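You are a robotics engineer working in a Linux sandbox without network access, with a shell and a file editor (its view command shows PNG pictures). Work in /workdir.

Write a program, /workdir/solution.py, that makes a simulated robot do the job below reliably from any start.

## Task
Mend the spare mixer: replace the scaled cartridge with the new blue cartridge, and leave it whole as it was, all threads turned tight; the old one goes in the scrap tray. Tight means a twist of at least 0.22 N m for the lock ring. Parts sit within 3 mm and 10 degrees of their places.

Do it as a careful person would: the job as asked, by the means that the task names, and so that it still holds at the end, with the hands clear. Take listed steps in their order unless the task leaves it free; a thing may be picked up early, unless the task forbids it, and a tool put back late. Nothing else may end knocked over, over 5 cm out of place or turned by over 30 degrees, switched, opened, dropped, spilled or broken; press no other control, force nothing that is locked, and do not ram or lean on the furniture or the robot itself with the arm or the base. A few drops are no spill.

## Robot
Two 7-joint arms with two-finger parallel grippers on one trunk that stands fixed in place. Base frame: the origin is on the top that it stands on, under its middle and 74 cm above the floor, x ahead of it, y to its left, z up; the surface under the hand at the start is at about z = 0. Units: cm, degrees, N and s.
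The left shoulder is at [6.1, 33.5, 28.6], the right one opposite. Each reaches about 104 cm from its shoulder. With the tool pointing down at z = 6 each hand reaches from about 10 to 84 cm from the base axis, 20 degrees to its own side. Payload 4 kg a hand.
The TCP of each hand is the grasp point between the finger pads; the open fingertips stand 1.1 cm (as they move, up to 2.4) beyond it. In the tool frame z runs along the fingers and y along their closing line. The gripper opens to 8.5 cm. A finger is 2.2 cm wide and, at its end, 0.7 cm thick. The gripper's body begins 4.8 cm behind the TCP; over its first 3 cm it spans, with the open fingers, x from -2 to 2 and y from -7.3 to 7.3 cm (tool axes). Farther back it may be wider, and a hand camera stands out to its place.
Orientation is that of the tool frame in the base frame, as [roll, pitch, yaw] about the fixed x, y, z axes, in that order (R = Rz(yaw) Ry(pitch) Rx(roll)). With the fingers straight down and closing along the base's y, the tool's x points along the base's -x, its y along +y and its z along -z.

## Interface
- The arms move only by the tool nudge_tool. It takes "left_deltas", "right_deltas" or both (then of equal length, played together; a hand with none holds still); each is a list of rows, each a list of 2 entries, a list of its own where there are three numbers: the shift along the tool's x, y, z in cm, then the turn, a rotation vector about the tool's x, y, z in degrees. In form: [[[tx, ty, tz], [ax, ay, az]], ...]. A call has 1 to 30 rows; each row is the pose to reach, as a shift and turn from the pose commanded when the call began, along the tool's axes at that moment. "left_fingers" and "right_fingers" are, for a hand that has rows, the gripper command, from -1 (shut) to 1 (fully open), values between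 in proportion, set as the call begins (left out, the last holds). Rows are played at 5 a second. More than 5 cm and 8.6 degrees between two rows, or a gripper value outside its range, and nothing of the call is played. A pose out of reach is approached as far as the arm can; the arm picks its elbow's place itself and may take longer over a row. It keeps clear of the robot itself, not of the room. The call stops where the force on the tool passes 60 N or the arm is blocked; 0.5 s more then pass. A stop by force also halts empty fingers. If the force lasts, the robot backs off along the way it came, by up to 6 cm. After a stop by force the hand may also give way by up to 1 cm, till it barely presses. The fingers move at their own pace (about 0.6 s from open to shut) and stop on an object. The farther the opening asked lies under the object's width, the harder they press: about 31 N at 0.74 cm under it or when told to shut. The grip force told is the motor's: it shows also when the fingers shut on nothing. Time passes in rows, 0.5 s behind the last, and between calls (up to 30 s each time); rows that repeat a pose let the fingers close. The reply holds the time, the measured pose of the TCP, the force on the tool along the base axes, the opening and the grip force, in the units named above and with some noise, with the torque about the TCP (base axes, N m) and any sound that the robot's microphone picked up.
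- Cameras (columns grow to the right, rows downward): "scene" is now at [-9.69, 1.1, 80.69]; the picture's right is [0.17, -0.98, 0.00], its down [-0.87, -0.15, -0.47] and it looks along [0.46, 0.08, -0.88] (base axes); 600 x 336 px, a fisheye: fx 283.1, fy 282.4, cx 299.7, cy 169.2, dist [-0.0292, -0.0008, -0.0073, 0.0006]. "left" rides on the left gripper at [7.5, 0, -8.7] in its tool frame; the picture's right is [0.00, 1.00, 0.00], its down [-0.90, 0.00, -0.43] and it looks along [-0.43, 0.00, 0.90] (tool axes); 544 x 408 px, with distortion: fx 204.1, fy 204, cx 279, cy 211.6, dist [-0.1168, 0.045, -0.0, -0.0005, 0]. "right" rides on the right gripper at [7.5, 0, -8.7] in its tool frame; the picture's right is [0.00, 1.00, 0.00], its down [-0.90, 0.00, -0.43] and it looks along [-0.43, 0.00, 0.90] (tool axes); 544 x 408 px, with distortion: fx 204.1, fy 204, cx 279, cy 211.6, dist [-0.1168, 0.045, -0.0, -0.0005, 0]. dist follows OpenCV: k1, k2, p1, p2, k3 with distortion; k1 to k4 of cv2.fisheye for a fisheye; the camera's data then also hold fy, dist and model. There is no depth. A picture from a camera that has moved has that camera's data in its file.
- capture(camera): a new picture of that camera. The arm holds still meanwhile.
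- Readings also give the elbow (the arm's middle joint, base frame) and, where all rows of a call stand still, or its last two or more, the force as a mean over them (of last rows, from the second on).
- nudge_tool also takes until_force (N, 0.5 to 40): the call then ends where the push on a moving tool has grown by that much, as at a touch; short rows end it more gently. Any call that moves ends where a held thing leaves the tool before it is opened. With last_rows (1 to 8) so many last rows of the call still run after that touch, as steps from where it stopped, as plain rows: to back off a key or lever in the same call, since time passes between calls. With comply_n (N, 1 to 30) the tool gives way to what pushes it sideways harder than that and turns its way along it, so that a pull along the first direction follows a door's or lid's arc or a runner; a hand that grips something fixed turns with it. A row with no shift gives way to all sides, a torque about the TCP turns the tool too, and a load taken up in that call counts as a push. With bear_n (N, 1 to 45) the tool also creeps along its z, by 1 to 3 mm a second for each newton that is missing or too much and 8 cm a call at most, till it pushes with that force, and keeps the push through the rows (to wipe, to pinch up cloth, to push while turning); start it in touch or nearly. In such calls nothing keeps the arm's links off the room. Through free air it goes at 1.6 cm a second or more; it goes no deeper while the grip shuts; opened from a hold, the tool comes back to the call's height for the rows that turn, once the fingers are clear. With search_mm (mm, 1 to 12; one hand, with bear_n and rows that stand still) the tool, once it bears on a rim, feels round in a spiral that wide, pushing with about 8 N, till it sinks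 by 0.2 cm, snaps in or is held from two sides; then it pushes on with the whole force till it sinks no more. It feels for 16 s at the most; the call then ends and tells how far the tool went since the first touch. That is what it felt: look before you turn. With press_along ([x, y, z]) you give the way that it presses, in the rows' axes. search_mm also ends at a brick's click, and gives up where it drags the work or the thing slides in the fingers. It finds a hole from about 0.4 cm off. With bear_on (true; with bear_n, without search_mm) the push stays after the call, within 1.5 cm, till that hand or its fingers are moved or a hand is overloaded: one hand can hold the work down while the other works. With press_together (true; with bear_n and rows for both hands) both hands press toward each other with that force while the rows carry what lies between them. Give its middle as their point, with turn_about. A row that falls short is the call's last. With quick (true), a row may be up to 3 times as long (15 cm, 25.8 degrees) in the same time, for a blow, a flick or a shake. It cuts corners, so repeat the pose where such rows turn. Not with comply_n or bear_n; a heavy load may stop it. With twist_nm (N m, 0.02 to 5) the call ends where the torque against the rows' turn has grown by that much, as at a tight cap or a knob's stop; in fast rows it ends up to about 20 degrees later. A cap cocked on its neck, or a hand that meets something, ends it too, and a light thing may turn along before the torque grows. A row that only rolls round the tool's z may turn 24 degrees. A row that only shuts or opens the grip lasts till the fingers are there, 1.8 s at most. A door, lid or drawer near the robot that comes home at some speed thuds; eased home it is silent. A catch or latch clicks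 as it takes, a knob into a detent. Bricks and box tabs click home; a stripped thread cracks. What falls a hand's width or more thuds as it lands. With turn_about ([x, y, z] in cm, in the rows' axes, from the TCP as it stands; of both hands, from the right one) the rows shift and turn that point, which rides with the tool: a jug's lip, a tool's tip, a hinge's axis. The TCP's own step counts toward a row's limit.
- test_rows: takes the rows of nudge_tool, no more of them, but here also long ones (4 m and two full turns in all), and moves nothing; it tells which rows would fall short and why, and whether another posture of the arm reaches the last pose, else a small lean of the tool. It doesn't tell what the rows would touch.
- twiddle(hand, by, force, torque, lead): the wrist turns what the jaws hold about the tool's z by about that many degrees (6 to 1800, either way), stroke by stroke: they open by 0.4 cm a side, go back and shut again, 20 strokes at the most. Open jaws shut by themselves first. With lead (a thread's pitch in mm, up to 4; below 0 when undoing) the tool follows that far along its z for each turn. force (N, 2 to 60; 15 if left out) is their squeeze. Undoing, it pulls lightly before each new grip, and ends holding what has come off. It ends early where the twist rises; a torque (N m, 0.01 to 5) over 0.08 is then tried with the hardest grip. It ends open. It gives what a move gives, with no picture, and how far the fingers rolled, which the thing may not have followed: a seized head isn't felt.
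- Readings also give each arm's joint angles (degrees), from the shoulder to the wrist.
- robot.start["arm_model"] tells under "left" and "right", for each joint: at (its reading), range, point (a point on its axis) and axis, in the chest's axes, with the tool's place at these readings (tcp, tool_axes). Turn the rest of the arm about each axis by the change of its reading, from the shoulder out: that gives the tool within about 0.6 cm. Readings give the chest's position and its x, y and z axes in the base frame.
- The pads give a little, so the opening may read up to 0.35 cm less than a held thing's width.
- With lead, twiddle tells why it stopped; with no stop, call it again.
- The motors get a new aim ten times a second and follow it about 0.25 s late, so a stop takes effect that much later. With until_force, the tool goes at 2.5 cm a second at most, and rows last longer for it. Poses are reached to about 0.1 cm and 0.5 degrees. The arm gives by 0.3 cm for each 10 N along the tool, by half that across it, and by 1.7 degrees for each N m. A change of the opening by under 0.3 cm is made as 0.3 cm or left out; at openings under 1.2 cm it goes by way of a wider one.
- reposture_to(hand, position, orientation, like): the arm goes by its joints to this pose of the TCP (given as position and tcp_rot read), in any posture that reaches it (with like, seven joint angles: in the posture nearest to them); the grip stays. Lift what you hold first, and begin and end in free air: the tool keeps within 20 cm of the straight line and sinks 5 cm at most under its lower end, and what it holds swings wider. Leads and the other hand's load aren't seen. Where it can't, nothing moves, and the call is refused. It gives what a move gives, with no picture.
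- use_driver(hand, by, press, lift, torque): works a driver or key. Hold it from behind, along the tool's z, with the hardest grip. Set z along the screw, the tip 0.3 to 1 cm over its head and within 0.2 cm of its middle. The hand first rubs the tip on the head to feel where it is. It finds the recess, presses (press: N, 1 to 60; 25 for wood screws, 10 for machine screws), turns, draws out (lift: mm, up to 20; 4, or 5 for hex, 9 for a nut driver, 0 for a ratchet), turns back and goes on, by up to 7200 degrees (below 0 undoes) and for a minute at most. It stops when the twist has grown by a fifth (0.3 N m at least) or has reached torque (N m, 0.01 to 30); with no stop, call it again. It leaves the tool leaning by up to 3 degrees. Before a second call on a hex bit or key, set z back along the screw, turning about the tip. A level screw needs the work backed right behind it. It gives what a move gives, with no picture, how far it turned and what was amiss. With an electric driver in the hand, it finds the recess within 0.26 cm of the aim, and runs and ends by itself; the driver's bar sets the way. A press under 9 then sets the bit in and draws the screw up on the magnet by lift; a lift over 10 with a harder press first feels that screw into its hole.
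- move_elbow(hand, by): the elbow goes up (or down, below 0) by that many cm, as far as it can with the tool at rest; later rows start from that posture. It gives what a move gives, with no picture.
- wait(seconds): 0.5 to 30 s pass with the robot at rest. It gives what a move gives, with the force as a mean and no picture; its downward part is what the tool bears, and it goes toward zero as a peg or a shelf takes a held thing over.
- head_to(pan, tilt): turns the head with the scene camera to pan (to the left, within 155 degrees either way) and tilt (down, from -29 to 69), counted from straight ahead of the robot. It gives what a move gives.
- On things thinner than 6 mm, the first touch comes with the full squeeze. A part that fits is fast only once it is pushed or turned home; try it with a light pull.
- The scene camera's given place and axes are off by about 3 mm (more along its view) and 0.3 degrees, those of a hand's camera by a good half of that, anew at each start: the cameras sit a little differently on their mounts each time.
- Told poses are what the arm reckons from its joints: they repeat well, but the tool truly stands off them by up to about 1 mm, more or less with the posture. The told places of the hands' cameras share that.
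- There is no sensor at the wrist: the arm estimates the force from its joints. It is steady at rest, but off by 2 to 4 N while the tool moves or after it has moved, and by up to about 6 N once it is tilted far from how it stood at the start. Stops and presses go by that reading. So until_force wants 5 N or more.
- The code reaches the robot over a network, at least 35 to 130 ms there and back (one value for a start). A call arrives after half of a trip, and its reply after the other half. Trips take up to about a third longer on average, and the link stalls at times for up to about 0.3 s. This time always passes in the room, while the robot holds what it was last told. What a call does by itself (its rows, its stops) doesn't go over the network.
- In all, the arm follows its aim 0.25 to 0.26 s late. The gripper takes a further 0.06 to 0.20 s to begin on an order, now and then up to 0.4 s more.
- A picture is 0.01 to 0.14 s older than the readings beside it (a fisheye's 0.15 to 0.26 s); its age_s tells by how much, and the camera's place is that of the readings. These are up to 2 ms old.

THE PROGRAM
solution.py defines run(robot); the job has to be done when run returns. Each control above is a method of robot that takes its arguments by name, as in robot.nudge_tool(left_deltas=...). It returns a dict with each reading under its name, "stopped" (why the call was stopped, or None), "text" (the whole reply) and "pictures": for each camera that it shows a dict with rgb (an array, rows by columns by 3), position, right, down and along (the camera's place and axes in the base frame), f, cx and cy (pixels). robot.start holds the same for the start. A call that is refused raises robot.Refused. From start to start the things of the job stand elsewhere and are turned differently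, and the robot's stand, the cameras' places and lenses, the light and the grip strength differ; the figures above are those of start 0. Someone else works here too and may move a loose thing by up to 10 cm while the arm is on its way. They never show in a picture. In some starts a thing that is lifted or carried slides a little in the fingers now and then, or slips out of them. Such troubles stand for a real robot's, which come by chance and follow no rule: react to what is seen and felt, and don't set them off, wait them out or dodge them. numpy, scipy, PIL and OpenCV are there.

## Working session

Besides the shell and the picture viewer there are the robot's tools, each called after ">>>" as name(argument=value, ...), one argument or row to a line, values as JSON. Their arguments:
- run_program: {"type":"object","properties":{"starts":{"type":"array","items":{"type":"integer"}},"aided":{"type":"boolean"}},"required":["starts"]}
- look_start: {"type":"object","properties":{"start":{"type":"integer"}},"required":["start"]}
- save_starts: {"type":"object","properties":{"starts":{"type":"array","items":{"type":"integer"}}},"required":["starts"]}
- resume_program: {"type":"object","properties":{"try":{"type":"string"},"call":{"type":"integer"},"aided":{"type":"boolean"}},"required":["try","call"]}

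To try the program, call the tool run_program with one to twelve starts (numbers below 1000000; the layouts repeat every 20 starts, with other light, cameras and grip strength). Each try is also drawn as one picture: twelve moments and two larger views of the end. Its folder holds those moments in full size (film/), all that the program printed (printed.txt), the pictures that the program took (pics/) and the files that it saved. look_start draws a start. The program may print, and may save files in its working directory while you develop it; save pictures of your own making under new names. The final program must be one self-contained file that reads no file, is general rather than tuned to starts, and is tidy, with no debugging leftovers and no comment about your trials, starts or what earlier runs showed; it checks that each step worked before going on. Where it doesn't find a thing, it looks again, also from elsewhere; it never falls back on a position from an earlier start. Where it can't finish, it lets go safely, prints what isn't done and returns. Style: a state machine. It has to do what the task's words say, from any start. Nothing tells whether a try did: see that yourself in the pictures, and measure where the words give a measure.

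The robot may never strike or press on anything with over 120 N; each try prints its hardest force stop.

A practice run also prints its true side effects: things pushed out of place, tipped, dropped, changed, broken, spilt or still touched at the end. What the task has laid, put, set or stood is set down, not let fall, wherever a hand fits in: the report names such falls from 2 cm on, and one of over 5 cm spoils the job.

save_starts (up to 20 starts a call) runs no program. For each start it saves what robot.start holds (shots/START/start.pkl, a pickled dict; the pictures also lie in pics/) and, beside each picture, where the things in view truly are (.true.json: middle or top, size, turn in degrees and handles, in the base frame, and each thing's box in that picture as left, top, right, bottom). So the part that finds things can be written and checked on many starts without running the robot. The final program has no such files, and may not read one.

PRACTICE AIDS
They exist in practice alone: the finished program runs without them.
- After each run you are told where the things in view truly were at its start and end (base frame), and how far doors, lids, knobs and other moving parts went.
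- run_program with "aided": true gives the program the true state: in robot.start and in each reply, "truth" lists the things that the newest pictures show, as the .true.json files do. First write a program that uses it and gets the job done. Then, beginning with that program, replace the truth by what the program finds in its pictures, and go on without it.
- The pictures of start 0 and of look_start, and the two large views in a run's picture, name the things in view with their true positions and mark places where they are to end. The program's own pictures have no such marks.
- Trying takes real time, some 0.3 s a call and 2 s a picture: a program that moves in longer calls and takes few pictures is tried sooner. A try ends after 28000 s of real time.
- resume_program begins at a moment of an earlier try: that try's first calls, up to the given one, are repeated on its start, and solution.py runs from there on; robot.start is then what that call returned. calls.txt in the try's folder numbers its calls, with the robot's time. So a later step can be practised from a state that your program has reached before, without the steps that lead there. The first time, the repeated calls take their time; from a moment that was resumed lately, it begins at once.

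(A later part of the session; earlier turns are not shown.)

```bash
cd /workdir; sed -n 880,1250p dev/sol.py
```

```text
            steps += 1
            if state and (steps > 150 or max(troubles.values(), default=0) > 8):
                state = self.leave
        missing = ", ".join(part.name for part in (OLD, *STACK[1:]) if part not in self.done)
        print(f"Not done: {missing} not in place." if missing else "The mixer is mended.")

    # ------------------------------------------------------------ states

    def find_work(self):
        """Find the board with the head's camera and take the right hand out of the way."""
        for pan in (0, 25, -25):
            self.robot.head_to(pan=pan, tilt=62)
            picture = self.robot.capture(camera="scene")["pictures"]["scene"]
            board = find_board(View(picture, white_balance(picture["rgb"])))
            if board:
                idle = Arm(self.robot, "right")
                idle.raise_elbow()
                aside = make_pose(board.pose[:2] + [3, -43.5], CEILING - 1, -44)
                if idle.follow([at_height(idle.pose, aside[Z]), aside]):
                    raise Trouble("the right hand is blocked")
                self.board = board
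                return self.survey
        print("The board is not to be seen.")
        return None

    def survey(self):
        """Find the mixer and the tray from above, and learn the hand camera's error."""
        self.mixer = None
        for view in self.overviews():
            self.board = find_board(view) or self.board
            self.tray = find_tray(view) or self.tray
            mixer = find_mixer(view, self.board)
            if mixer is not None and self.tray:
                break
        else:
            raise Trouble("the mixer or the tray is not to be seen")
        self.mixer, self.surroundings = mixer, find_surroundings(view, self.board)
        for guess in self.sightings(view, BLUE)[:1]:
            self.places.setdefault(BLUE, guess)
        if self.astray:
            return self.inspect
        first, first_axes = self.look_into_mixer(yaw=0), frame(self.arm.pose)
        second, second_axes = self.look_into_mixer(yaw=180), frame(self.arm.pose)
        turned = (first_axes - second_axes)[:2, :2]
        error = np.linalg.lstsq(turned, (second - first)[:2], rcond=None)[0]
        if np.linalg.norm(error) > 0.7:
            self.mixer = None
            raise Trouble("the mixer has moved")
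        self.camera_error[:2] += error
        return self.inspect

    def inspect(self):
        """Look into the mixer and choose the next step."""
        self.ease_arm()
        if self.look_into_mixer(yaw=90) is None:
            return self.lift_off
        if self.astray not in (None, OLD, self.top):
            return self.retrieve
        self.astray = None
        self.rebuilding = self.top is None or self.rebuilding and self.top is not OLD
        if not self.rebuilding:
            return self.unscrew if self.top is RING else self.take_off
        if OLD not in self.done:
            return self.scrap
        if self.top and self.top not in self.done:
            return self.tighten if self.top is RING else self.press_home
        return self.leave if self.top is HANDLE else self.put_on

    def take_off(self):
        """Pull the uppermost part off the mixer."""
        if self.top is OLD:
            self.look_at_tray()
        pose = raised(self.home(self.top), self.feel(self.top))
        hand = raised(pose, self.top.grip)
        self.reach_round(hand, self.top.width)
        self.grab(self.top, pose, hand, self.top.width)
        return self.put_away

    def unscrew(self):
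        """Undo the ring stroke by stroke until a light pull brings it off."""
        rise = self.feel(RING)
        hand = make_pose(self.mixer, RING.seat + RING.grip + rise, STROKE[0])
        self.reach_round(hand, RING.width)
        self.pinch(RING.width)
        if not rise:
            self.arm.roll(20, 10)
        to_go, stops = 0 if rise else THREAD_TURN, 0
        while stops < 4 and to_go > -THREAD_TURN:
            if to_go <= 0 and self.pull_ring():
                return self.put_away
            hand[Z] = RING.seat + RING.grip + PITCH * (THREAD_TURN - max(to_go, 0)) / 360
            gone, stopped = self.turn_ring(hand, STROKE[1], rate=15)
            to_go -= gone
            stops = (stops if gone < 60 else 0) + stopped
        raise Trouble("the ring does not come off")

    def put_away(self):
        """Lift the held part clear of the mixer and set it down: in the tray, if it is scrap."""
        part = self.held.part
        self.move([raised(self.arm.pose, part.entry)], step=1.0)
        self.top = STACK[level_of(part) - 1]
        self.set_down()
        return self.inspect

    def scrap(self):
        """See that the old cartridge is in the tray."""
        view = self.look_at_tray()
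        grid = np.mgrid[-4:4:0.2, -3:3:0.2, 0:1].T[0]
        floor = place(at_height(self.tray.pose, TRAY_FLOOR + 1), grid)
        if is_scale(view.colour_at(floor)).mean() > 0.1:
            self.done.add(OLD)
            return self.inspect
        self.astray = OLD
        return self.retrieve

    def lift_off(self):
        """Take away a part that has fallen askew onto the mixer."""
        part, spot = self.astray, at_height(self.mixer, NECK_TOP)
        pose, clarity = self.examine(part, spot, hidden=[], rise=3.0)
        self.places[part] = pose
        if clarity < CLEAR or not self.take_as_it_lies(part, pose):
            raise Trouble(f"the {part.name} cannot be taken off the mixer")
        self.set_down()
        return self.inspect

    def retrieve(self):
        """Find a fallen part. Unless it stands ready to be taken, bring it into the open."""
        part = self.astray
        pose = self.search(part)
        if part is not OLD and self.stands_ready(part, pose):
            self.astray = None
        elif self.take_as_it_lies(part, pose):
            self.set_down()
        else:
            self.drag(part, pose)
        return self.inspect

    def put_on(self):
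        """Fetch the next part and lower it into its place."""
        part = STACK[level_of(self.top) + 1]
        self.astray = part
        self.pick_up(part)
        hand = self.held.hand_for(self.home(part))
        self.arm.latched = False
        above = raised(hand, part.entry + 1.4)
        self.travel(above)
        for x, y in PROBES:
            self.settle(shifted(above, x, y))
            if self.touch(hand[Z] - 0.8) < hand[Z] + part.caught:
                self.release()
                return self.inspect
            self.move([at_height(self.arm.pose, above[Z])], step=1.0)
        raise Trouble(f"the {part.name} does not go on")

    def tighten(self):
        """Screw the ring down stroke by stroke until it stops the wrist time after time."""
        hand = make_pose(self.mixer, RING.seat + RING.grip + PITCH * THREAD_TURN / 360, STROKE[1])
        self.reach_round(hand, RING.width)
        self.pinch(RING.width)
        self.touch(hand[Z] - 1.0)
        to_go, stops = THREAD_TURN, 0
        while stops < (3 if to_go < 100 else 6):
            if to_go < -THREAD_TURN:
                raise Trouble("the ring does not get tight")
            hand[Z] = RING.seat + RING.grip + PITCH * max(to_go, 0) / 360
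            gone, stopped = self.turn_ring(hand, STROKE[0], rate=10)
            to_go -= gone
            stops = (stops if gone < 30 else 0) + stopped
        # The wrist springs back from a stop, so the last turn is an unguarded one forward.
        self.arm.roll(-20, 5)
        self.release()
        if self.feel(RING):
            return self.unscrew
        self.done.add(RING)
        return self.inspect

    def press_home(self):
        """Press the uppermost part home, and feel and hear that it is."""
        for _ in range(3):
            proud = self.feel(self.top, press=27 if self.top.snaps else 12)
            if not proud and (self.arm.latched or not self.top.snaps):
                self.done.add(self.top)
                return self.inspect
        print(f"The {self.top.name} does not go home.")
        return self.take_off

    def recover(self):
        """Get the hand empty and clear after a step has failed."""
        self.let_go()
        if self.board is None:
            return self.find_work
        return self.survey if self.mixer is None else self.inspect

    def leave(self):
        """Take the empty hand clear of the work."""
        self.let_go()
        self.move([at_height(self.arm.pose, CEILING)])

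    # ------------------------------------------------------------ what stands where

    def home(self, part):
        return at_height(self.mixer, part.seat)

    def body(self):
        return Box(self.home(RING), rounding=2.9, depth=RING.seat - BLOCK_TOP)

    def block(self):
        middle = at_height(shifted(self.mixer, 3.3, 0), BLOCK_TOP)
        return Box(middle, (9.3, 5.5), depth=BLOCK_TOP - BOARD_TOP)

    def ground(self, xy, inset=0.0):
        """The height of what a loose part rests on at these places."""
        tops = {DOME.seat: self.body(), BLOCK_TOP: self.block(),
                TRAY_FLOOR: self.tray, BOARD_TOP: self.board}
        return np.select([box.outside(xy) < -inset for box in tops.values()], list(tops))

    def floors(self):
        return [self.board, Box(at_height(self.board.pose, 0), (100, 100))]

    def standing(self, but=None):
        """Boxes round the mixer's metal, the parts on it and off it, and the robot's own feet."""
        spout = make_pose(place(self.mixer, (8, 0, 0)), 14.3, self.mixer[YAW])
        neck = Box(at_height(self.mixer, NECK_TOP), rounding=2.25, depth=NECK_TOP - RING.seat)
        boxes = [self.body(), Box(spout, (7, 0), 1.2, depth=5.0), neck, *FEET]
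        for part in STACK[1:level_of(self.top) + 1]:
            boxes += boxes_of(part, self.home(part))
        for part, pose in self.places.items():
            boxes += boxes_of(part, pose) if part is not but else []
        return boxes

    def obstacles(self, but=None):
        """All that the hand keeps clear of."""
        if self.mixer is None:
            return [Box(at_height(self.board.pose, SAFE_HEIGHT - 6), self.board.half)]
        boxes = [self.block(), *self.standing(but), *self.surroundings]
        length, width = self.tray.half
        for x, y in ((length, 0), (-length, 0), (0, width), (0, -width)):
            middle = shifted(self.tray.pose, 0.96 * x, 0.96 * y)
            boxes.append(Box(middle, (length - abs(x), width - abs(y)), 0.25))
        return boxes

    def balls(self, opening):
        hand = hand_balls(opening)
        return np.vstack([hand, self.held.balls]) if self.held else hand

    # ------------------------------------------------------------ looking

    def look(self):
        picture = self.robot.capture(camera="left")["pictures"]["left"]
        if self.gain is None:
            self.gain = white_balance(picture["rgb"])
        return View(picture, self.gain, frame(self.arm.pose) @ self.camera_error)

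    def look_down(self, xy, height, yaw, turns=range(-150, 181, 30)):
        """A picture from straight above a place, at about this height and yaw, if in reach."""
        rises = [rise for rise in (0, 3, 6, 10, 14) if height + rise - CAMERA[Z] <= CEILING]
        for rise, turn in sorted(product(rises, turns), key=lambda off: 25 * off[0] + abs(off[1])):
            hand = make_pose(xy, height + rise, wrap(yaw + turn, YAW_LOW))
            hand[:3] = place(hand, -CAMERA)
            if clearance([hand], hand_balls(8.5), self.obstacles()) > 1.2 and self.can_reach(hand):
                self.travel(hand, opening=8.5)
                return self.look()
        return None

    def examine(self, part, near, hidden, rise=0.0):
        """A fallen part's pose and how clearly it shows, from above and from all sides in reach."""
        height = near[Z] + 18.5
        views = [self.look_down(near, height, 90)]
        for yaw in (0, 90, 180, 270):
            side = shifted(make_pose(near, yaw=yaw), 11, 0)
            views.append(self.look_down(side, height, yaw + 90, (0, 30, -30, 150, -150, 180)))
        views = [view for view in views if view]
        if len(views) < 2:
            return near, 0.0
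        pose, clarity = read_fallen(views, part, near, hidden, self.ground, rise)
        if clarity > CLEAR:
            return pose, clarity
        again = read_fallen(views, part, place(pose, part.middle), hidden, self.ground, rise)
        return again if again[1] > clarity else (pose, clarity)

    def overviews(self, *first):
        """Pictures from high above, of these places first and then of all the board."""
        spots = [(0, 2), (0, 8), (-14, 2), (14, 2), (0, -6), (-14, -5), (14, -5), (0, 16), (0, -14)]
        for spot in [*first, *(place(self.board.pose, (*spot, 0)) for spot in spots)]:
            self.ease_arm()
            if view := self.look_down(spot, 40, yaw=0):
                yield view

    def look_into_mixer(self, yaw):
        """Read the mixer from straight above. Gives its pose, or None if a stray part hides it."""
        for _ in range(4):
            if not (view := self.look_down(self.mixer, 32.5, yaw)):
                raise Trouble("the hand cannot get over the mixer")
            if seen := read_mixer(view, self.mixer, least=0.62 if self.astray else 0.45):
                self.mixer, self.top = seen
                if apart(self.mixer, view.position) < 0.5:
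                    return self.mixer
                continue
            rough = find_mixer(view, self.board)
            if self.astray and (rough is None or apart(rough, self.mixer) < 3):
                return None
            if rough is None:
                break
            self.mixer = rough
        self.mixer = None
        raise Trouble("the mixer is not where it was")

    def look_at_tray(self):
        for view in chain([self.look_down(self.tray.pose, 26, yaw=90)], self.overviews()):
            if view and (tray := find_tray(view)):
                self.tray = tray
                return view
        raise Trouble("the tray is not to be seen")

    def sightings(self, view, part):
        """Rough poses of the patches in a picture that could be this part, the likeliest first."""
        around = Box(self.board.pose, np.add(self.board.half, (15, 24)), depth=0)
        mask = part.colour(view.smooth) & view.stands_out() & view.covered([around])
        mask &= ~view.covered(self.standing(but=part), 0.3) & ~view.covered(self.surroundings)
        mask &= ~view.covered(FEET, 2.5)
        blobs = [blob for blob in view.blobs(closed(mask, 7), BOARD_TOP + 2, bridge=2.0)
                 if 0.2 < blob.area / part.area < 4 and blob.girth > 0.6]
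        blobs.sort(key=lambda blob: abs(np.log(blob.area / part.area)))
        return [make_pose(blob.core, self.ground(blob.core), bearing(blob.middle - blob.core))
                for blob in blobs]

    def measure(self, part, guess):
        """A loose part's exact pose, if it is about where it is thought to be."""
        for _ in range(4):
            self.places[part] = guess
            height = max(guess[Z] + part.shape[-1][2] + 14.5, 19.7)
            if not (view := self.look_down(guess, height, guess[YAW] if part is HANDLE else 90)):
                break
            level = self.ground(guess, inset=-1.1)      # what overhangs an edge stands on top of it
            pose, quality = read_part(view, part, make_pose(guess, level, guess[YAW]))
            if quality > 0.55 and apart(pose, view.position) < 0.5:
                self.places[part] = pose
                return pose
            guesses = [pose] if quality > 0.55 else self.sightings(view, part)
            if not guesses:
                break
            guess = min(guesses, key=lambda other: apart(other, guess))
        del self.places[part]
        return None

    def locate(self, part):
        """Find a loose part: first where it was, then all over the board."""
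        if part in self.places and (pose := self.measure(part, self.places[part])) is not None:
            return pose
        for view in self.overviews():
            for guess in self.sightings(view, part)[:2]:
                if (pose := self.measure(part, guess)) is not None:
                    return pose
        raise Trouble(f"the {part.name} is not to be seen")

    def search(self, part):
        """Find a part that may lie anyhow, beginning where it was last known to be."""
        last, tried = self.places.pop(part, self.board.pose), []
        best, clearest = None, FAINT
        for guess in self.guesses(part, last):
            if all(apart(guess, other) > 2 for other in tried):
                tried.append(guess)
                near = shifted(guess, 2.5 * (part is HANDLE), 0)
                pose, clarity = self.examine(part, near, hidden=self.standing())
                if clarity > clearest:
                    best, clearest = pose, clarity
                if clarity > CLEAR:
                    break
        if best is None:
            raise Trouble(f"the {part.name} is not to be seen")
        self.places[part] = best
```

```bash
cd /workdir; sed -n 1250,1600p dev/sol.py
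```

```text
        self.places[part] = best
        return best

    def guesses(self, part, last):
        """The places where a fallen part may lie, as they come into view."""
        for view in self.overviews(last):
            yield from sorted(self.sightings(view, part), key=lambda guess: apart(guess, last))
        yield last

    def still_there(self, part, pose):
        seen, quality = self.look().fit(part.edges[:2], pose)
        return quality > 0.25 and apart(seen, pose) < 0.6

    # ------------------------------------------------------------ going

    def route(self, goal, opening):
        """Up, over and down to a pose, no higher than is needed to pass what stands between."""
        start, balls = self.arm.pose, self.balls(opening)
        boxes = self.obstacles() + self.floors()
        track = self.track(start, goal) if self.held else [start, goal]
        for height in [*np.arange(max(start[Z], goal[Z]), CEILING), CEILING]:
            corners = [at_height(pose, height) for pose in track]
            poses = np.vstack(np.linspace(corners[:-1], corners[1:], 30))
            if clearance(poses, balls, boxes) > (2.2 if self.held else 1.0):
                break
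        legs = zip([start] + corners, corners + [goal])
        return [pose for last, pose in legs if np.abs(pose - last).max() > 0.01]

    def track(self, start, goal):
        """The corners of a short way that carries a part as little as may be over the mixer."""
        def cost(corners):
            points = np.linspace(corners[:-1], corners[1:], 30)[..., :2]
            over = sum(box.outside(points) < 3 for box in self.standing()[:2])
            return (1 + 3 * over.mean(0)) @ [apart(*leg) for leg in zip(corners, corners[1:])]

        sides = [np.r_[shifted(self.mixer, ahead, left)[:2], (start + goal)[2:] / 2]
                 for ahead, left in product((4, 12), (-9, 9))]
        return min([[start, goal], *([start, side, goal] for side in sides)], key=cost)

    def rise(self):
        """Bring the empty hand upright and high, by a step aside if the robot is in its way."""
        self.arm.follow([upright_over(self.arm.pose)])
        for step in arc(5, 0, count=8):
            if self.arm.pose[Z] > PASSING_HEIGHT - 1:
                return
            aside = self.arm.pose + make_pose(step)
            way = [aside, upright_over(aside)]
            room = clearance(way, hand_balls(self.arm.opening), self.obstacles())
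            if room > 0 and self.arm.can_follow(way):
                self.arm.follow(way)

    def ease_arm(self):
        """Bring the hand upright, and the arm into an easy posture."""
        if frame(self.arm.pose)[Z, Z] < 0.98:
            self.rise()
        for spot in (self.board.pose, UNWINDING):
            if not self.arm.is_cramped():
                return
            over = make_pose(spot, SAFE_HEIGHT, self.arm.pose[YAW])
            self.arm.follow(self.route(over, self.arm.opening) or [over])
            if self.arm.pose[Z] > PASSING_HEIGHT - 1:
                with suppress(self.robot.Refused):
                    self.arm.straighten(over[:3])

    def can_reach(self, goal, *further):
        """Whether the hand can get to a pose, on to further ones and out, and has not failed to."""
        if any((np.abs(goal - aim) < [2, 2, 2, 25, 10, 10]).all() for aim in self.failed_aims):
            return False
        self.aim = goal
        way_out = upright_over([goal, *further][-1])
        return self.arm.can_follow([*self.route(goal, self.arm.opening), *further, way_out])

    def check_hold(self):
        if self.held and abs(self.arm.opening - self.held.width) > 0.45:
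            self.aim = None
            raise Trouble(f"the {self.held.part.name} has slipped")

    def move(self, goals, **options):
        stopped = self.arm.follow(goals, **options)
        self.check_hold()
        if stopped or np.linalg.norm((self.arm.pose - goals[-1])[:3]) > 1.2:
            raise Trouble(stopped or "the hand falls short")

    def travel(self, goal, opening=None):
        if opening is not None and self.arm.pose[Z] < 11:
            self.move([at_height(self.arm.pose, 11)])
        goals = self.route(goal, max(opening or 0, self.arm.opening))
        self.move(goals or [goal], opening=opening, step=2.5 if self.held else 4.0)

    def settle(self, goal):
        for _ in range(3):
            if apart(self.arm.pose, goal) > 0.04 or abs(self.arm.pose[Z] - goal[Z]) > 0.1:
                self.move([goal])

    def touch(self, lowest):
        """Go straight down until something bears the hand twice alike. Gives the height of that."""
        goal, last = at_height(self.arm.pose, lowest), np.inf
        for _ in range(4):
            stopped = self.arm.follow([goal], step=0.25, until_force=6)
            self.check_hold()
            height = self.arm.pose[Z]
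            if last - height < 0.2:
                return last
            if not stopped:
                break
            last = height
        raise Trouble("nothing is felt under the hand")

    # ------------------------------------------------------------ handling

    def reach_round(self, hand, width):
        """Bring the open fingers down on both sides of a part on the mixer."""
        self.travel(raised(hand, 4.5), opening=width + 2)
        self.lower_to(hand)

    def lower_to(self, hand):
        for _ in range(2):
            self.arm.follow([hand], step=0.5, until_force=8)
            if np.linalg.norm((self.arm.pose - hand)[:3]) < 0.3:
                return self.settle(hand)
        raise Trouble("something is under the fingers")

    def pinch(self, width, slack=0.35):
        self.arm.stay(opening=0)
        if abs(self.arm.opening - width) > slack:
            raise Trouble(f"the fingers hold {self.arm.opening:.1f} cm, not {width:.1f}")

    def grab(self, part, pose, hand, width, slack=0.35):
        """Shut the fingers, which centre the part between them."""
        miss = frame(hand).T @ (self.arm.pose - hand)[:3] * [1, 0, 1]
        self.pinch(width, slack)
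        self.held = Hold(part, pose, np.r_[place(hand, miss), hand[3:]], self.arm.opening)
        self.places.pop(part, None)

    def release(self):
        self.held = None
        self.arm.stay(opening=self.arm.opening + 2)
        self.move([backed(self.arm.pose, 4.5)])

    def let_go(self):
        """Set down what is still held, or note where it was lost, and raise the open hand."""
        self.arm.stay(5)
        if self.held and self.arm.opening > 0.2:
            self.held.width = self.arm.opening
            return self.set_down()
        if self.held:
            self.astray, self.held = self.held.part, None
            self.places[self.astray] = make_pose(self.arm.pose, BOARD_TOP)
        self.arm.stay(opening=self.arm.opening + 1.5)
        if self.arm.pose[Z] < PASSING_HEIGHT - 1:
            self.arm.follow([backed(self.arm.pose, 4)], step=1.5)
        self.rise()

    def stands_ready(self, part, pose):
        """Whether a part stands square where the hand can get at it."""
        exact = self.measure(part, pose) if frame(pose)[Z, Z] > 0.88 else None
        axis = X if part is HANDLE else Z
        return (exact is not None and frame(exact)[:, axis] @ frame(pose)[:, axis] > 0.992
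                and any(self.can_reach(hand) for hand, _ in self.grasps(part, exact)))

    def grasps(self, part, pose):
        """Poses of the hand on a loose part, with the part's, the best first."""
        if not part.grip_turns:
            pose = make_pose(pose, pose[Z], self.mixer[YAW] + self.dome_turn * (part is DOME))
        choices = []
        for turn in part.grip_turns or range(0, 360, 30):
            yaw, yaw_at_home = wrap(np.add((pose[YAW], self.mixer[YAW]), turn), YAW_LOW)
            for lean in (0, 15, -15, 30, -30):
                tilt = pose[TILT] * np.cos(np.radians(turn)) + lean
                hand = hand_on(place(pose, (0, 0, part.grip - PADS)), yaw, tilt, self.ground(pose))
                room = clearance([hand], hand_balls(part.width + 2), self.obstacles(but=part))
                if room > 0.1 and abs(yaw_at_home - MID_YAW) < WRIST_PLAY:
                    cost = abs(lean) + 0.03 * abs(yaw - MID_YAW) - 8 * min(room, 2)
                    choices.append((cost, hand, pose))
        return [choice[1:] for choice in sorted(choices, key=lambda choice: choice[0])]

    def pick_up(self, part):
        for _ in range(4):
            for hand, pose in self.grasps(part, self.locate(part)):
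                if self.can_reach(hand):
                    break
            else:
                raise Trouble(f"the hand cannot get at the {part.name}")
            self.travel(raised(hand, 5), opening=part.width + 2)
            if self.still_there(part, pose):
                self.lower_to(hand)
                if self.still_there(part, pose):
                    return self.grab(part, pose, hand, part.width)
        raise Trouble(f"the {part.name} does not keep its place")

    def pinches(self, part, pose):
        """Ways to grip a part that lies anyhow, as (cost, hand's pose, width between the pads)."""
        boxes = self.obstacles(but=part)
        for point, lines, width in part.pinches:
            balls, centre = hand_balls(width + 1.5), place(pose, point)
            level = [way for way in lines @ frame(pose).T if abs(way[Z]) < 0.25]
            for way, side, tilt in product(level, (-90, 90), (*range(-60, 61, 15), -68, 68)):
                under_fingers = centre + np.outer((-1, 0, 1), way) * (width / 2 + 1)
                ground = self.ground(under_fingers).max() + 0.1
                hand = hand_on(centre, wrap(bearing(way) + side, YAW_LOW), tilt, ground)
                approach = [hand, backed(hand, 2.5)]
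                approach += [raised(backed(hand, 5), by) for by in (0, 3, 6, 9)]
                room = min(clearance(approach, balls, boxes),
                           clearance([hand], hand_balls(width), boxes) + 0.2)
                hold = Hold(part, pose, hand, width)
                if (room > 0 and ground < centre[Z] and hold.fits(width + 1.5)
                        and clearance(approach[:2], balls, self.floors()) > 0):
                    off_best = np.linalg.norm(np.subtract(point, part.pinches[0][0]))
                    cost = hold.landings()[0][0] + 0.08 * abs(tilt) + 4 * off_best
                    yield cost - 5 * min(room, 1.5), hand, width

    def take_as_it_lies(self, part, pose):
        """Grip a fallen part so that the hand can turn it as near upright as may be, if it can."""
        for _, hand, width in sorted(self.pinches(part, pose), key=lambda choice: choice[0]):
            before = backed(hand, 5)
            after = raised(hand, 5) if pose[Z] > 2 * BLOCK_TOP else before
            if self.can_reach(before, hand, after, at_height(after, PASSING_HEIGHT)):
                self.travel(before, opening=width + 1.5)
                self.lower_to(hand)
                self.grab(part, pose, hand, width, slack=min(0.8, 0.7 * width))
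                if self.arm.follow([after], step=0.5, until_force=10):
                    self.release()
                    raise Trouble(f"the {part.name} is stuck")
                return True
        return False

    def drag(self, part, pose):
        """Draw a part that the fingers cannot get round into the open, with their tips on it."""
        skin, boxes = place(pose, part.skin), self.obstacles(but=part)
        top, balls = skin[:, Z].max(), np.c_[part.skin, np.zeros(len(skin))]
        crown = skin[skin[:, Z] > top - 0.6].mean(0)

        def is_free(pull):
            solid = [*boxes, self.board] + [self.tray] * int(self.tray.outside(crown) > 0)
            way = np.linspace(pose + pull / 4, pose + pull, 4)
            return all(clearance(way, balls, [box]) > min(clearance([pose], balls, [box]), 0) - 0.5
                       for box in solid)

        def cost(pull):
            room = [min(clearance([pose + share * pull], balls, boxes), 3) for share in (0.5, 1, 1)]
            outward = max(self.board.outside(pose + pull), -5)
            return 0.3 * outward + 0.1 * apart(pull, (0, 0)) - sum(room)

        pulls = [make_pose(way) for far in (2.5, 5, 9) for way in arc(far, 0, -15, 345, 12)]
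        pulls = sorted(filter(is_free, pulls), key=cost)
        yaws = sorted(range(YAW_LOW + 15, YAW_LOW + 360, 30), key=lambda yaw: abs(yaw - MID_YAW))
        for pull, tilt, yaw in product(pulls[:5], (0, 12, -12, 25, -25), yaws):
            hand = make_pose(crown, top, yaw, tilt)
            hand[:3] = place(hand, (-0.8 * np.sign(tilt), 0, TIPS))
            way = [raised(hand, 3), hand, hand + pull]
            if clearance(way, hand_balls(0), boxes) > 0.2 and self.can_reach(*way):
                self.travel(way[0], opening=0)
                self.touch(hand[Z] - 4)
                self.arm.stay(5, bear_n=10)
                self.arm.follow([self.arm.pose + pull], step=0.25, bear_n=10)
                self.places[part] = pose + pull
                return self.move([raised(self.arm.pose, 5)], step=1.0)
        raise Trouble(f"the hand cannot get at the {part.name}")

    def landing_spots(self, landing):
        """Poses of the hand that leave the held part in the open, or in the tray if it is scrap."""
        length, width = np.subtract(self.board.half, 4.0)
        grid = np.mgrid[-length:length:1.5, -width:width:1.0, 0:1].reshape(3, -1).T
        spots = place(self.board.pose, grid)
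        handy, spout = shifted(self.mixer, -2, 9), shifted(self.mixer, 20, 0)
        spots = sorted(spots[(self.ground(spots) == BOARD_TOP) & (TOO_NEAR.outside(spots) > 0)],
                       key=lambda spot: apart(spot, handy) - 0.6 * apart(spot, spout))
        in_tray = [at_height(self.tray.pose, TRAY_FLOOR)]
        yaws = [wrap(self.mixer[YAW] + turn, YAW_LOW) for turn in range(0, 360, 30)]
        yaws.sort(key=lambda yaw: 4 * abs(wrap(2 * (yaw - self.mixer[YAW])))
                  + abs(yaw - self.arm.pose[YAW]))
        for choice, yaw in product([in_tray, spots] if self.held.part is OLD else [spots], yaws):
            hand = landing + make_pose(yaw=yaw)
            hand[:2] -= place(hand, self.held.balls[:, :3]).mean(0)[:2]
            hands = (hand + make_pose(spot, spot[Z]) for spot in choice)
            roomy = (hand for hand in hands if self.has_room(hand, for_good=choice is in_tray))
            yield from islice(roomy, 0, 12, 6)

    def has_room(self, hand, for_good):
        """Whether the held part can be let go at this pose and, if need be, taken up again."""
        part, boxes = self.held.part, self.obstacles()
        way, balls = [hand, backed(hand, 4.5)], self.balls(self.held.width + 2)
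        if for_good:
            return clearance(way, balls, boxes) > 0.2
        settled = self.held.settled(hand, BOARD_TOP)
        points = np.vstack([place(hand, self.held.balls[:, :3]), place(settled, part.skin)])
        return (self.board.outside(points).max() < -1.5
                and all(box.outside(points).min() > 2 for box in boxes)
                and clearance(way, balls, boxes) > 1.5 and bool(self.grasps(part, settled)))

    def set_down(self):
        for _, landing in self.held.landings():
            for hand in self.landing_spots(landing):
                if self.can_reach(hand, backed(hand, 4.5)):
                    self.travel(raised(hand, 5))
                    self.touch(lowest=0.0)
                    level = self.ground(place(hand, self.held.offset))
                    self.places[self.held.part] = self.held.settled(hand, level)
                    if self.held.part is DOME:
                        self.dome_turn = self.places[DOME][YAW] - self.mixer[YAW]
                    return self.release()
        raise Trouble(f"there is no room for the {self.held.part.name}")

    def turn_ring(self, hand, end, rate):
        """Roll the wrist toward the yaw `end`, with a new grip at the pose `hand` if it is there.

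        Gives how far it went, and whether the ring's twist stopped it.
        """
        if abs(end - self.arm.pose[YAW]) < 20:
            self.arm.stay(opening=RING.width + 1.5)
            self.arm.roll(hand[YAW] - self.arm.pose[YAW], 22)
            self.settle(hand)
            self.pinch(RING.width)
        before = self.arm.pose[YAW]
        stopped = self.arm.roll(end - before, rate, PITCH, twist_nm=TIGHT)
        if stopped and "torque" not in stopped:
            raise Trouble(stopped)
        if not stopped and abs(end - self.arm.pose[YAW]) >= 20:
            raise Trouble("the wrist falls short")
        return abs(self.arm.pose[YAW] - before), bool(stopped)

    def pull_ring(self):
        """Whether a light pull lifts the gripped ring."""
        hand = self.arm.pose
        if self.arm.follow([raised(hand, 1.5)], step=0.25, until_force=6):
            self.arm.follow([hand], step=0.5)
        else:
            self.held = Hold(RING, raised(hand, -RING.grip), hand, RING.width)
        return self.held is not None

    def feel(self, part, press=0):
        """Rest the fingertips on a part on the mixer. Gives how far it stands proud, if it does."""
        opening, height = part.probe
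        above = at_height(self.mixer, height + part.entry + 1)
        self.travel(above, opening=opening)
        self.arm.stay(2)
        felt = self.touch(height - 0.8)
        if press and felt < height + 0.6:
            self.arm.stay(10, bear_n=press)
            felt = self.arm.pose[Z]
        if self.arm.follow([above]):
            self.move([above])
        return felt - height if felt > height + 0.3 else 0.0


def run(robot):
    Job(robot).run()
```

```bash
cd /workdir; ls runs | tail -20; cat dev/lg.sh; cat dev/wrap.py
```

```text
071_start3321
071_start3322
071_start3323
071_start3324
071_start3325
071_start3326
071_start3327
072_start3328
072_start3329
072_start3330
072_start3331
072_start3332
072_start3333
072_start3334
072_start3335
072_start3336
072_start3337
072_start3338
072_start3339
073_start3338
#!/bin/bash
# lg.sh rundir from to : compact log
sed -e 's/ q[0-9.]*\/[0-9.]*//g' -e 's/left hand would fall short: row [0-9, ]*//' -e 's/stopped in row [0-9]* (left hand): //' -e 's/; the commanded pose is now the measured one//' -e 's/ (1 is at the shoulder)//' -e 's/  */ /g' /workdir/runs/$1/log.txt | awk '{k=substr($0,1,12); if (k==p && k ~ /unreach/) {n++; next}; if (n) print "    (+" n ")"; n=0; p=k; print}' | cut -c1-${4:-170} | sed -n ${2:-1},${3:-80}p


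# ======================= dev wrapper =======================
import pickle, sys, traceback, builtins, time as _time
_LOG = open('log.txt', 'w')
def log(*a):
    print(*a, file=_LOG); _LOG.flush()
_print = builtins.print
np.set_printoptions(precision=2, suppress=True, linewidth=200)
NAMES = ['blue cartridge', 'lock ring', 'dome cover', 'mixer handle', 'scaled cartridge', 'spare mixer', 'scrap tray']
def _axis(t):
    a = np.radians(t['yaw']); k = {'spare mixer': 4.87, 'mixer handle': 3.38, 'blue cartridge': -0.15, 'scaled cartridge': -0.15}.get(t['name'], 0)
    return np.array(t['centre'][:2]) + k * np.array([np.cos(a), np.sin(a)])
class Proxy:
    def __init__(s, r):
        s.r = r; s.start = r.start; s.Refused = r.Refused; s.T = {}; s.data = []; s.falls = []; s.last = r.start; s.job = None; s.n = 0; s.rel = None; s.note(r.start)
    def note(s, rep):
        held = s.job.held.part.name.replace('handle', 'mixer handle') if s.job and s.job.held else None
        if not held: s.rel = None
        for t in rep.get('truth') or []:
            n = t['name']
            if n not in NAMES: continue
            o = s.T.get(n)
            if n == held:
                R = Rotation.from_euler('xyz', s.last['left_tcp_rot'], degrees=True).as_matrix()
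                rel = R.T @ (np.array(t['centre']) - s.last['left_position'])
                if s.rel is None: s.rel = (rel, t['tilt'])
                elif np.linalg.norm(rel - s.rel[0]) > 0.25 or abs(t['tilt'] - s.rel[1]) > 2:
                    log('   !! INHAND', s.last['time'], n, rel - s.rel[0], 'tilt', t['tilt'], t['centre'], 'op', s.last['left_opening']); s.rel = (rel, t['tilt'])
            elif o and (np.linalg.norm(np.array(o['centre']) - t['centre']) > 0.25 or (n != 'lock ring' and abs(wrap(o['yaw'] - t['yaw'])) > 2)):
                log('   !! MOVED', s.last['time'], n, o['centre'], o['yaw'], '->', t['centre'], t['yaw'], t['tilt'])
            s.T[n] = t
    def __getattr__(s, name):
        f = getattr(s.r, name)
        def g(**kw):
            s.n += 1
            if s.n > globals().get('LIMIT', 900): raise RuntimeError('call limit')
            rep = f(**kw)
            if 'left_position' in rep:
                s.last = rep
                if rep['stopped'] and 'as much as was asked' not in rep['stopped']: log('   !! STOP', s.n, rep['time'], rep['left_position'], rep['stopped'])
                if rep.get('heard'): log('   heard', rep['time'], rep['heard'])
            s.note(rep)
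            if name == 'capture':
                s.data.append(dict(call=s.n, state=s.state, pic=rep['pictures'][kw['camera']], last={k: v for k, v in s.last.items() if k not in ('pictures', 'truth')}, known=dict(s.T), gain=s.job.gain, err=s.job.camera_error.copy()))
            if name == 'test_rows' and 'every row is in reach' not in rep: log('   unreachable', rep['text'][:150].replace('\n', ' | '))
            return rep
        return g
def _trace(cls, name, fmt=None, state=False):
    f = getattr(cls, name)
    def g(self, *a, **k):
        if state: P.state = name; log(name.upper(), 'call', P.n, 't', P.last['time'], self.top.name if self.top else None)
        r = f(self, *a, **k)
        if fmt: log('  ', name, *fmt(self, a, r))
        return r
    g.__name__ = name; setattr(cls, name, g)
def _err(name, pose):
    t = P.T.get(name.replace('handle', 'mixer handle'))
    if t is None or pose is None: return ''
    return 'err', pose[:2] - (_foot(t['name'])[:2] if t['name'] in CEN else _axis(t)), round(wrap(pose[3] - t['yaw'] - 180), 1), 'tilt', t['tilt']
for _n in STATES if 'STATES' in globals() else 'find_work survey inspect take_off unscrew put_away scrap lift_off retrieve put_on tighten press_home recover leave'.split(): _trace(Job, _n, state=True)
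_trace(Job, 'look_into_mixer', lambda s, a, r: (r, s.top and s.top.name, *_err('spare mixer', r)))
_trace(Job, 'measure', lambda s, a, r: (a[0].name, r, *_err(a[0].name, r)))
CEN = {'mixer handle': (3.39, 0, 1.45), 'blue cartridge': (-0.15, 0, 3.4), 'scaled cartridge': (-0.15, 0, 3.4), 'dome cover': (0, 0, 1.45), 'lock ring': (0, 0, 0.85)}
def _foot(n):
    t = P.T[n]; p = make_pose(t['centre'], t['centre'][2], t['yaw'] + 180, t['tilt']); p[:3] = place(p, -np.array(CEN[n])); return p
def _hold(s):
    if not s.held or not P.T: return ()
    n = s.held.part.name.replace('handle', 'mixer handle')
    if n not in P.T: return ()
    f = _foot(n); h = s.arm.pose; e = (f - np.r_[place(h, s.held.offset), angles_of(frame(h) @ s.held.axes)])[:5]; e[3] = wrap(e[3])
    return 'true-believed', e, 'off axis', f[:2] - _axis(P.T['spare mixer']) if apart(f, s.mixer) < 2 else ''
_trace(Job, 'touch', lambda s, a, r: (r, 'lowest', round(a[0], 2) if a else 0.0, *_hold(s)))
_trace(Job, 'feel', lambda s, a, r: (a[0].name, round(r, 2)))
_trace(Job, 'grab', lambda s, a, r: (a[0].name, s.arm.pose, s.held.offset, s.arm.opening))
_trace(Job, 'search', lambda s, a, r: (a[0].name, r, 'TRUE', [P.T.get(a[0].name.replace('handle', 'mixer handle'), {}).get(k) for k in ('centre', 'yaw', 'tilt')]))
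_trace(Job, 'stands_ready', lambda s, a, r: (r,))
_trace(Job, 'still_there', lambda s, a, r: (r,))
_st = Arm.straighten
def _s(s, *a):
    j = s.reading('joint angles'); t = s.reply['time']
    try: _st(s, *a)
    finally: log('   straighten', j, '->', s.reading('joint angles'), round(s.reply['time'] - t, 1), [l for l in s.reply['text'].split('\n') if not l.startswith(('left_', 'right_', 'chest', 'head', 'time'))])
Arm.straighten = _s
_trace(Job, 'release', lambda s, a, r: (s.arm.pose,))
_trace(Arm, 'roll', lambda s, a, r: (round(a[0]), 'yaw', round(s.pose[3], 1), 'z', s.pose[2], 'T', s.reading('ft_torque')[2], 'F', s.reading('wrist_force'), bool(r), P.T.get('lock ring', {}).get('yaw')))
_fit = View.fit
def _f(self, edges, pose, **k):
    r = _fit(self, edges, pose, **k); _LOG.write(' q%.2f/%.2f' % (r[1], apart(r[0], pose))); return r
View.fit = _f
_rf = read_fallen
def read_fallen(views, part, near, hidden, ground, k=0):
    t = _time.process_time(); r = _rf(views, part, near, hidden, ground, k); log('   fallen', part.name, r[0], round(float(r[1]), 3), round(_time.process_time() - t, 1)); k and log('   perch mid', place(r[0], CEN[part.name.replace('handle', 'mixer handle')]), 'lean', np.degrees(np.arccos(frame(r[0])[2, 2])).round(), 'TRUE', [P.T.get(part.name.replace('handle', 'mixer handle'), {}).get(k) for k in ('centre', 'yaw', 'tilt')])
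    j = P.job; P.falls.append(dict(idx=len(P.data) - len(views), n=len(views), part=part.name, near=near, hidden=[vars(b) for b in hidden], mixer=j.mixer.copy(), board=vars(j.board), tray=vars(j.tray), surr=[vars(b) for b in j.surroundings], top=j.top and j.top.name, places={k.name: v for k, v in j.places.items()})); return r
def run(robot):
    global P
    P = Proxy(robot); P.state = ''
    def pr(*a, **k):
        if k.get('file') is None: log('  ##', *a)
        _print(*a, **k)
    builtins.print = pr
    P.job = Job(P)
    try:
        if 'prepare' in globals(): prepare(P.job)
        P.job.run()
    except Exception:
        log(traceback.format_exc()); _print(traceback.format_exc()[-600:])
    finally:
        builtins.print = _print
        log('END', P.n, P.last['time'], [(n, t['centre'], t['yaw'], t['tilt']) for n, t in P.T.items()])
        pickle.dump(P.data, open('data.pkl', 'wb')); pickle.dump(P.falls, open('falls.pkl', 'wb'))
_trace(Job, 'drag', lambda s, a, r: (a[0].name, s.arm.pose, 'believed', s.places[a[0]], 'TRUE', [P.T.get(a[0].name.replace('handle', 'mixer handle'), {}).get(k) for k in ('centre', 'yaw', 'tilt')]))
_lt = Job.lower_to
def _l(s, hand):
    try: return _lt(s, hand)
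    except Trouble: log('  ## lower_to', hand, 'at', s.arm.pose, s.arm.reading('wrist_force')); raise
Job.lower_to = _l
_rs = Job.rise
def _r(s):
    a = s.arm.pose; _rs(s)
    if apart(a, s.arm.pose) > 3: log('   ## SIDE STEP', a, s.arm.pose)
Job.rise = _r
```

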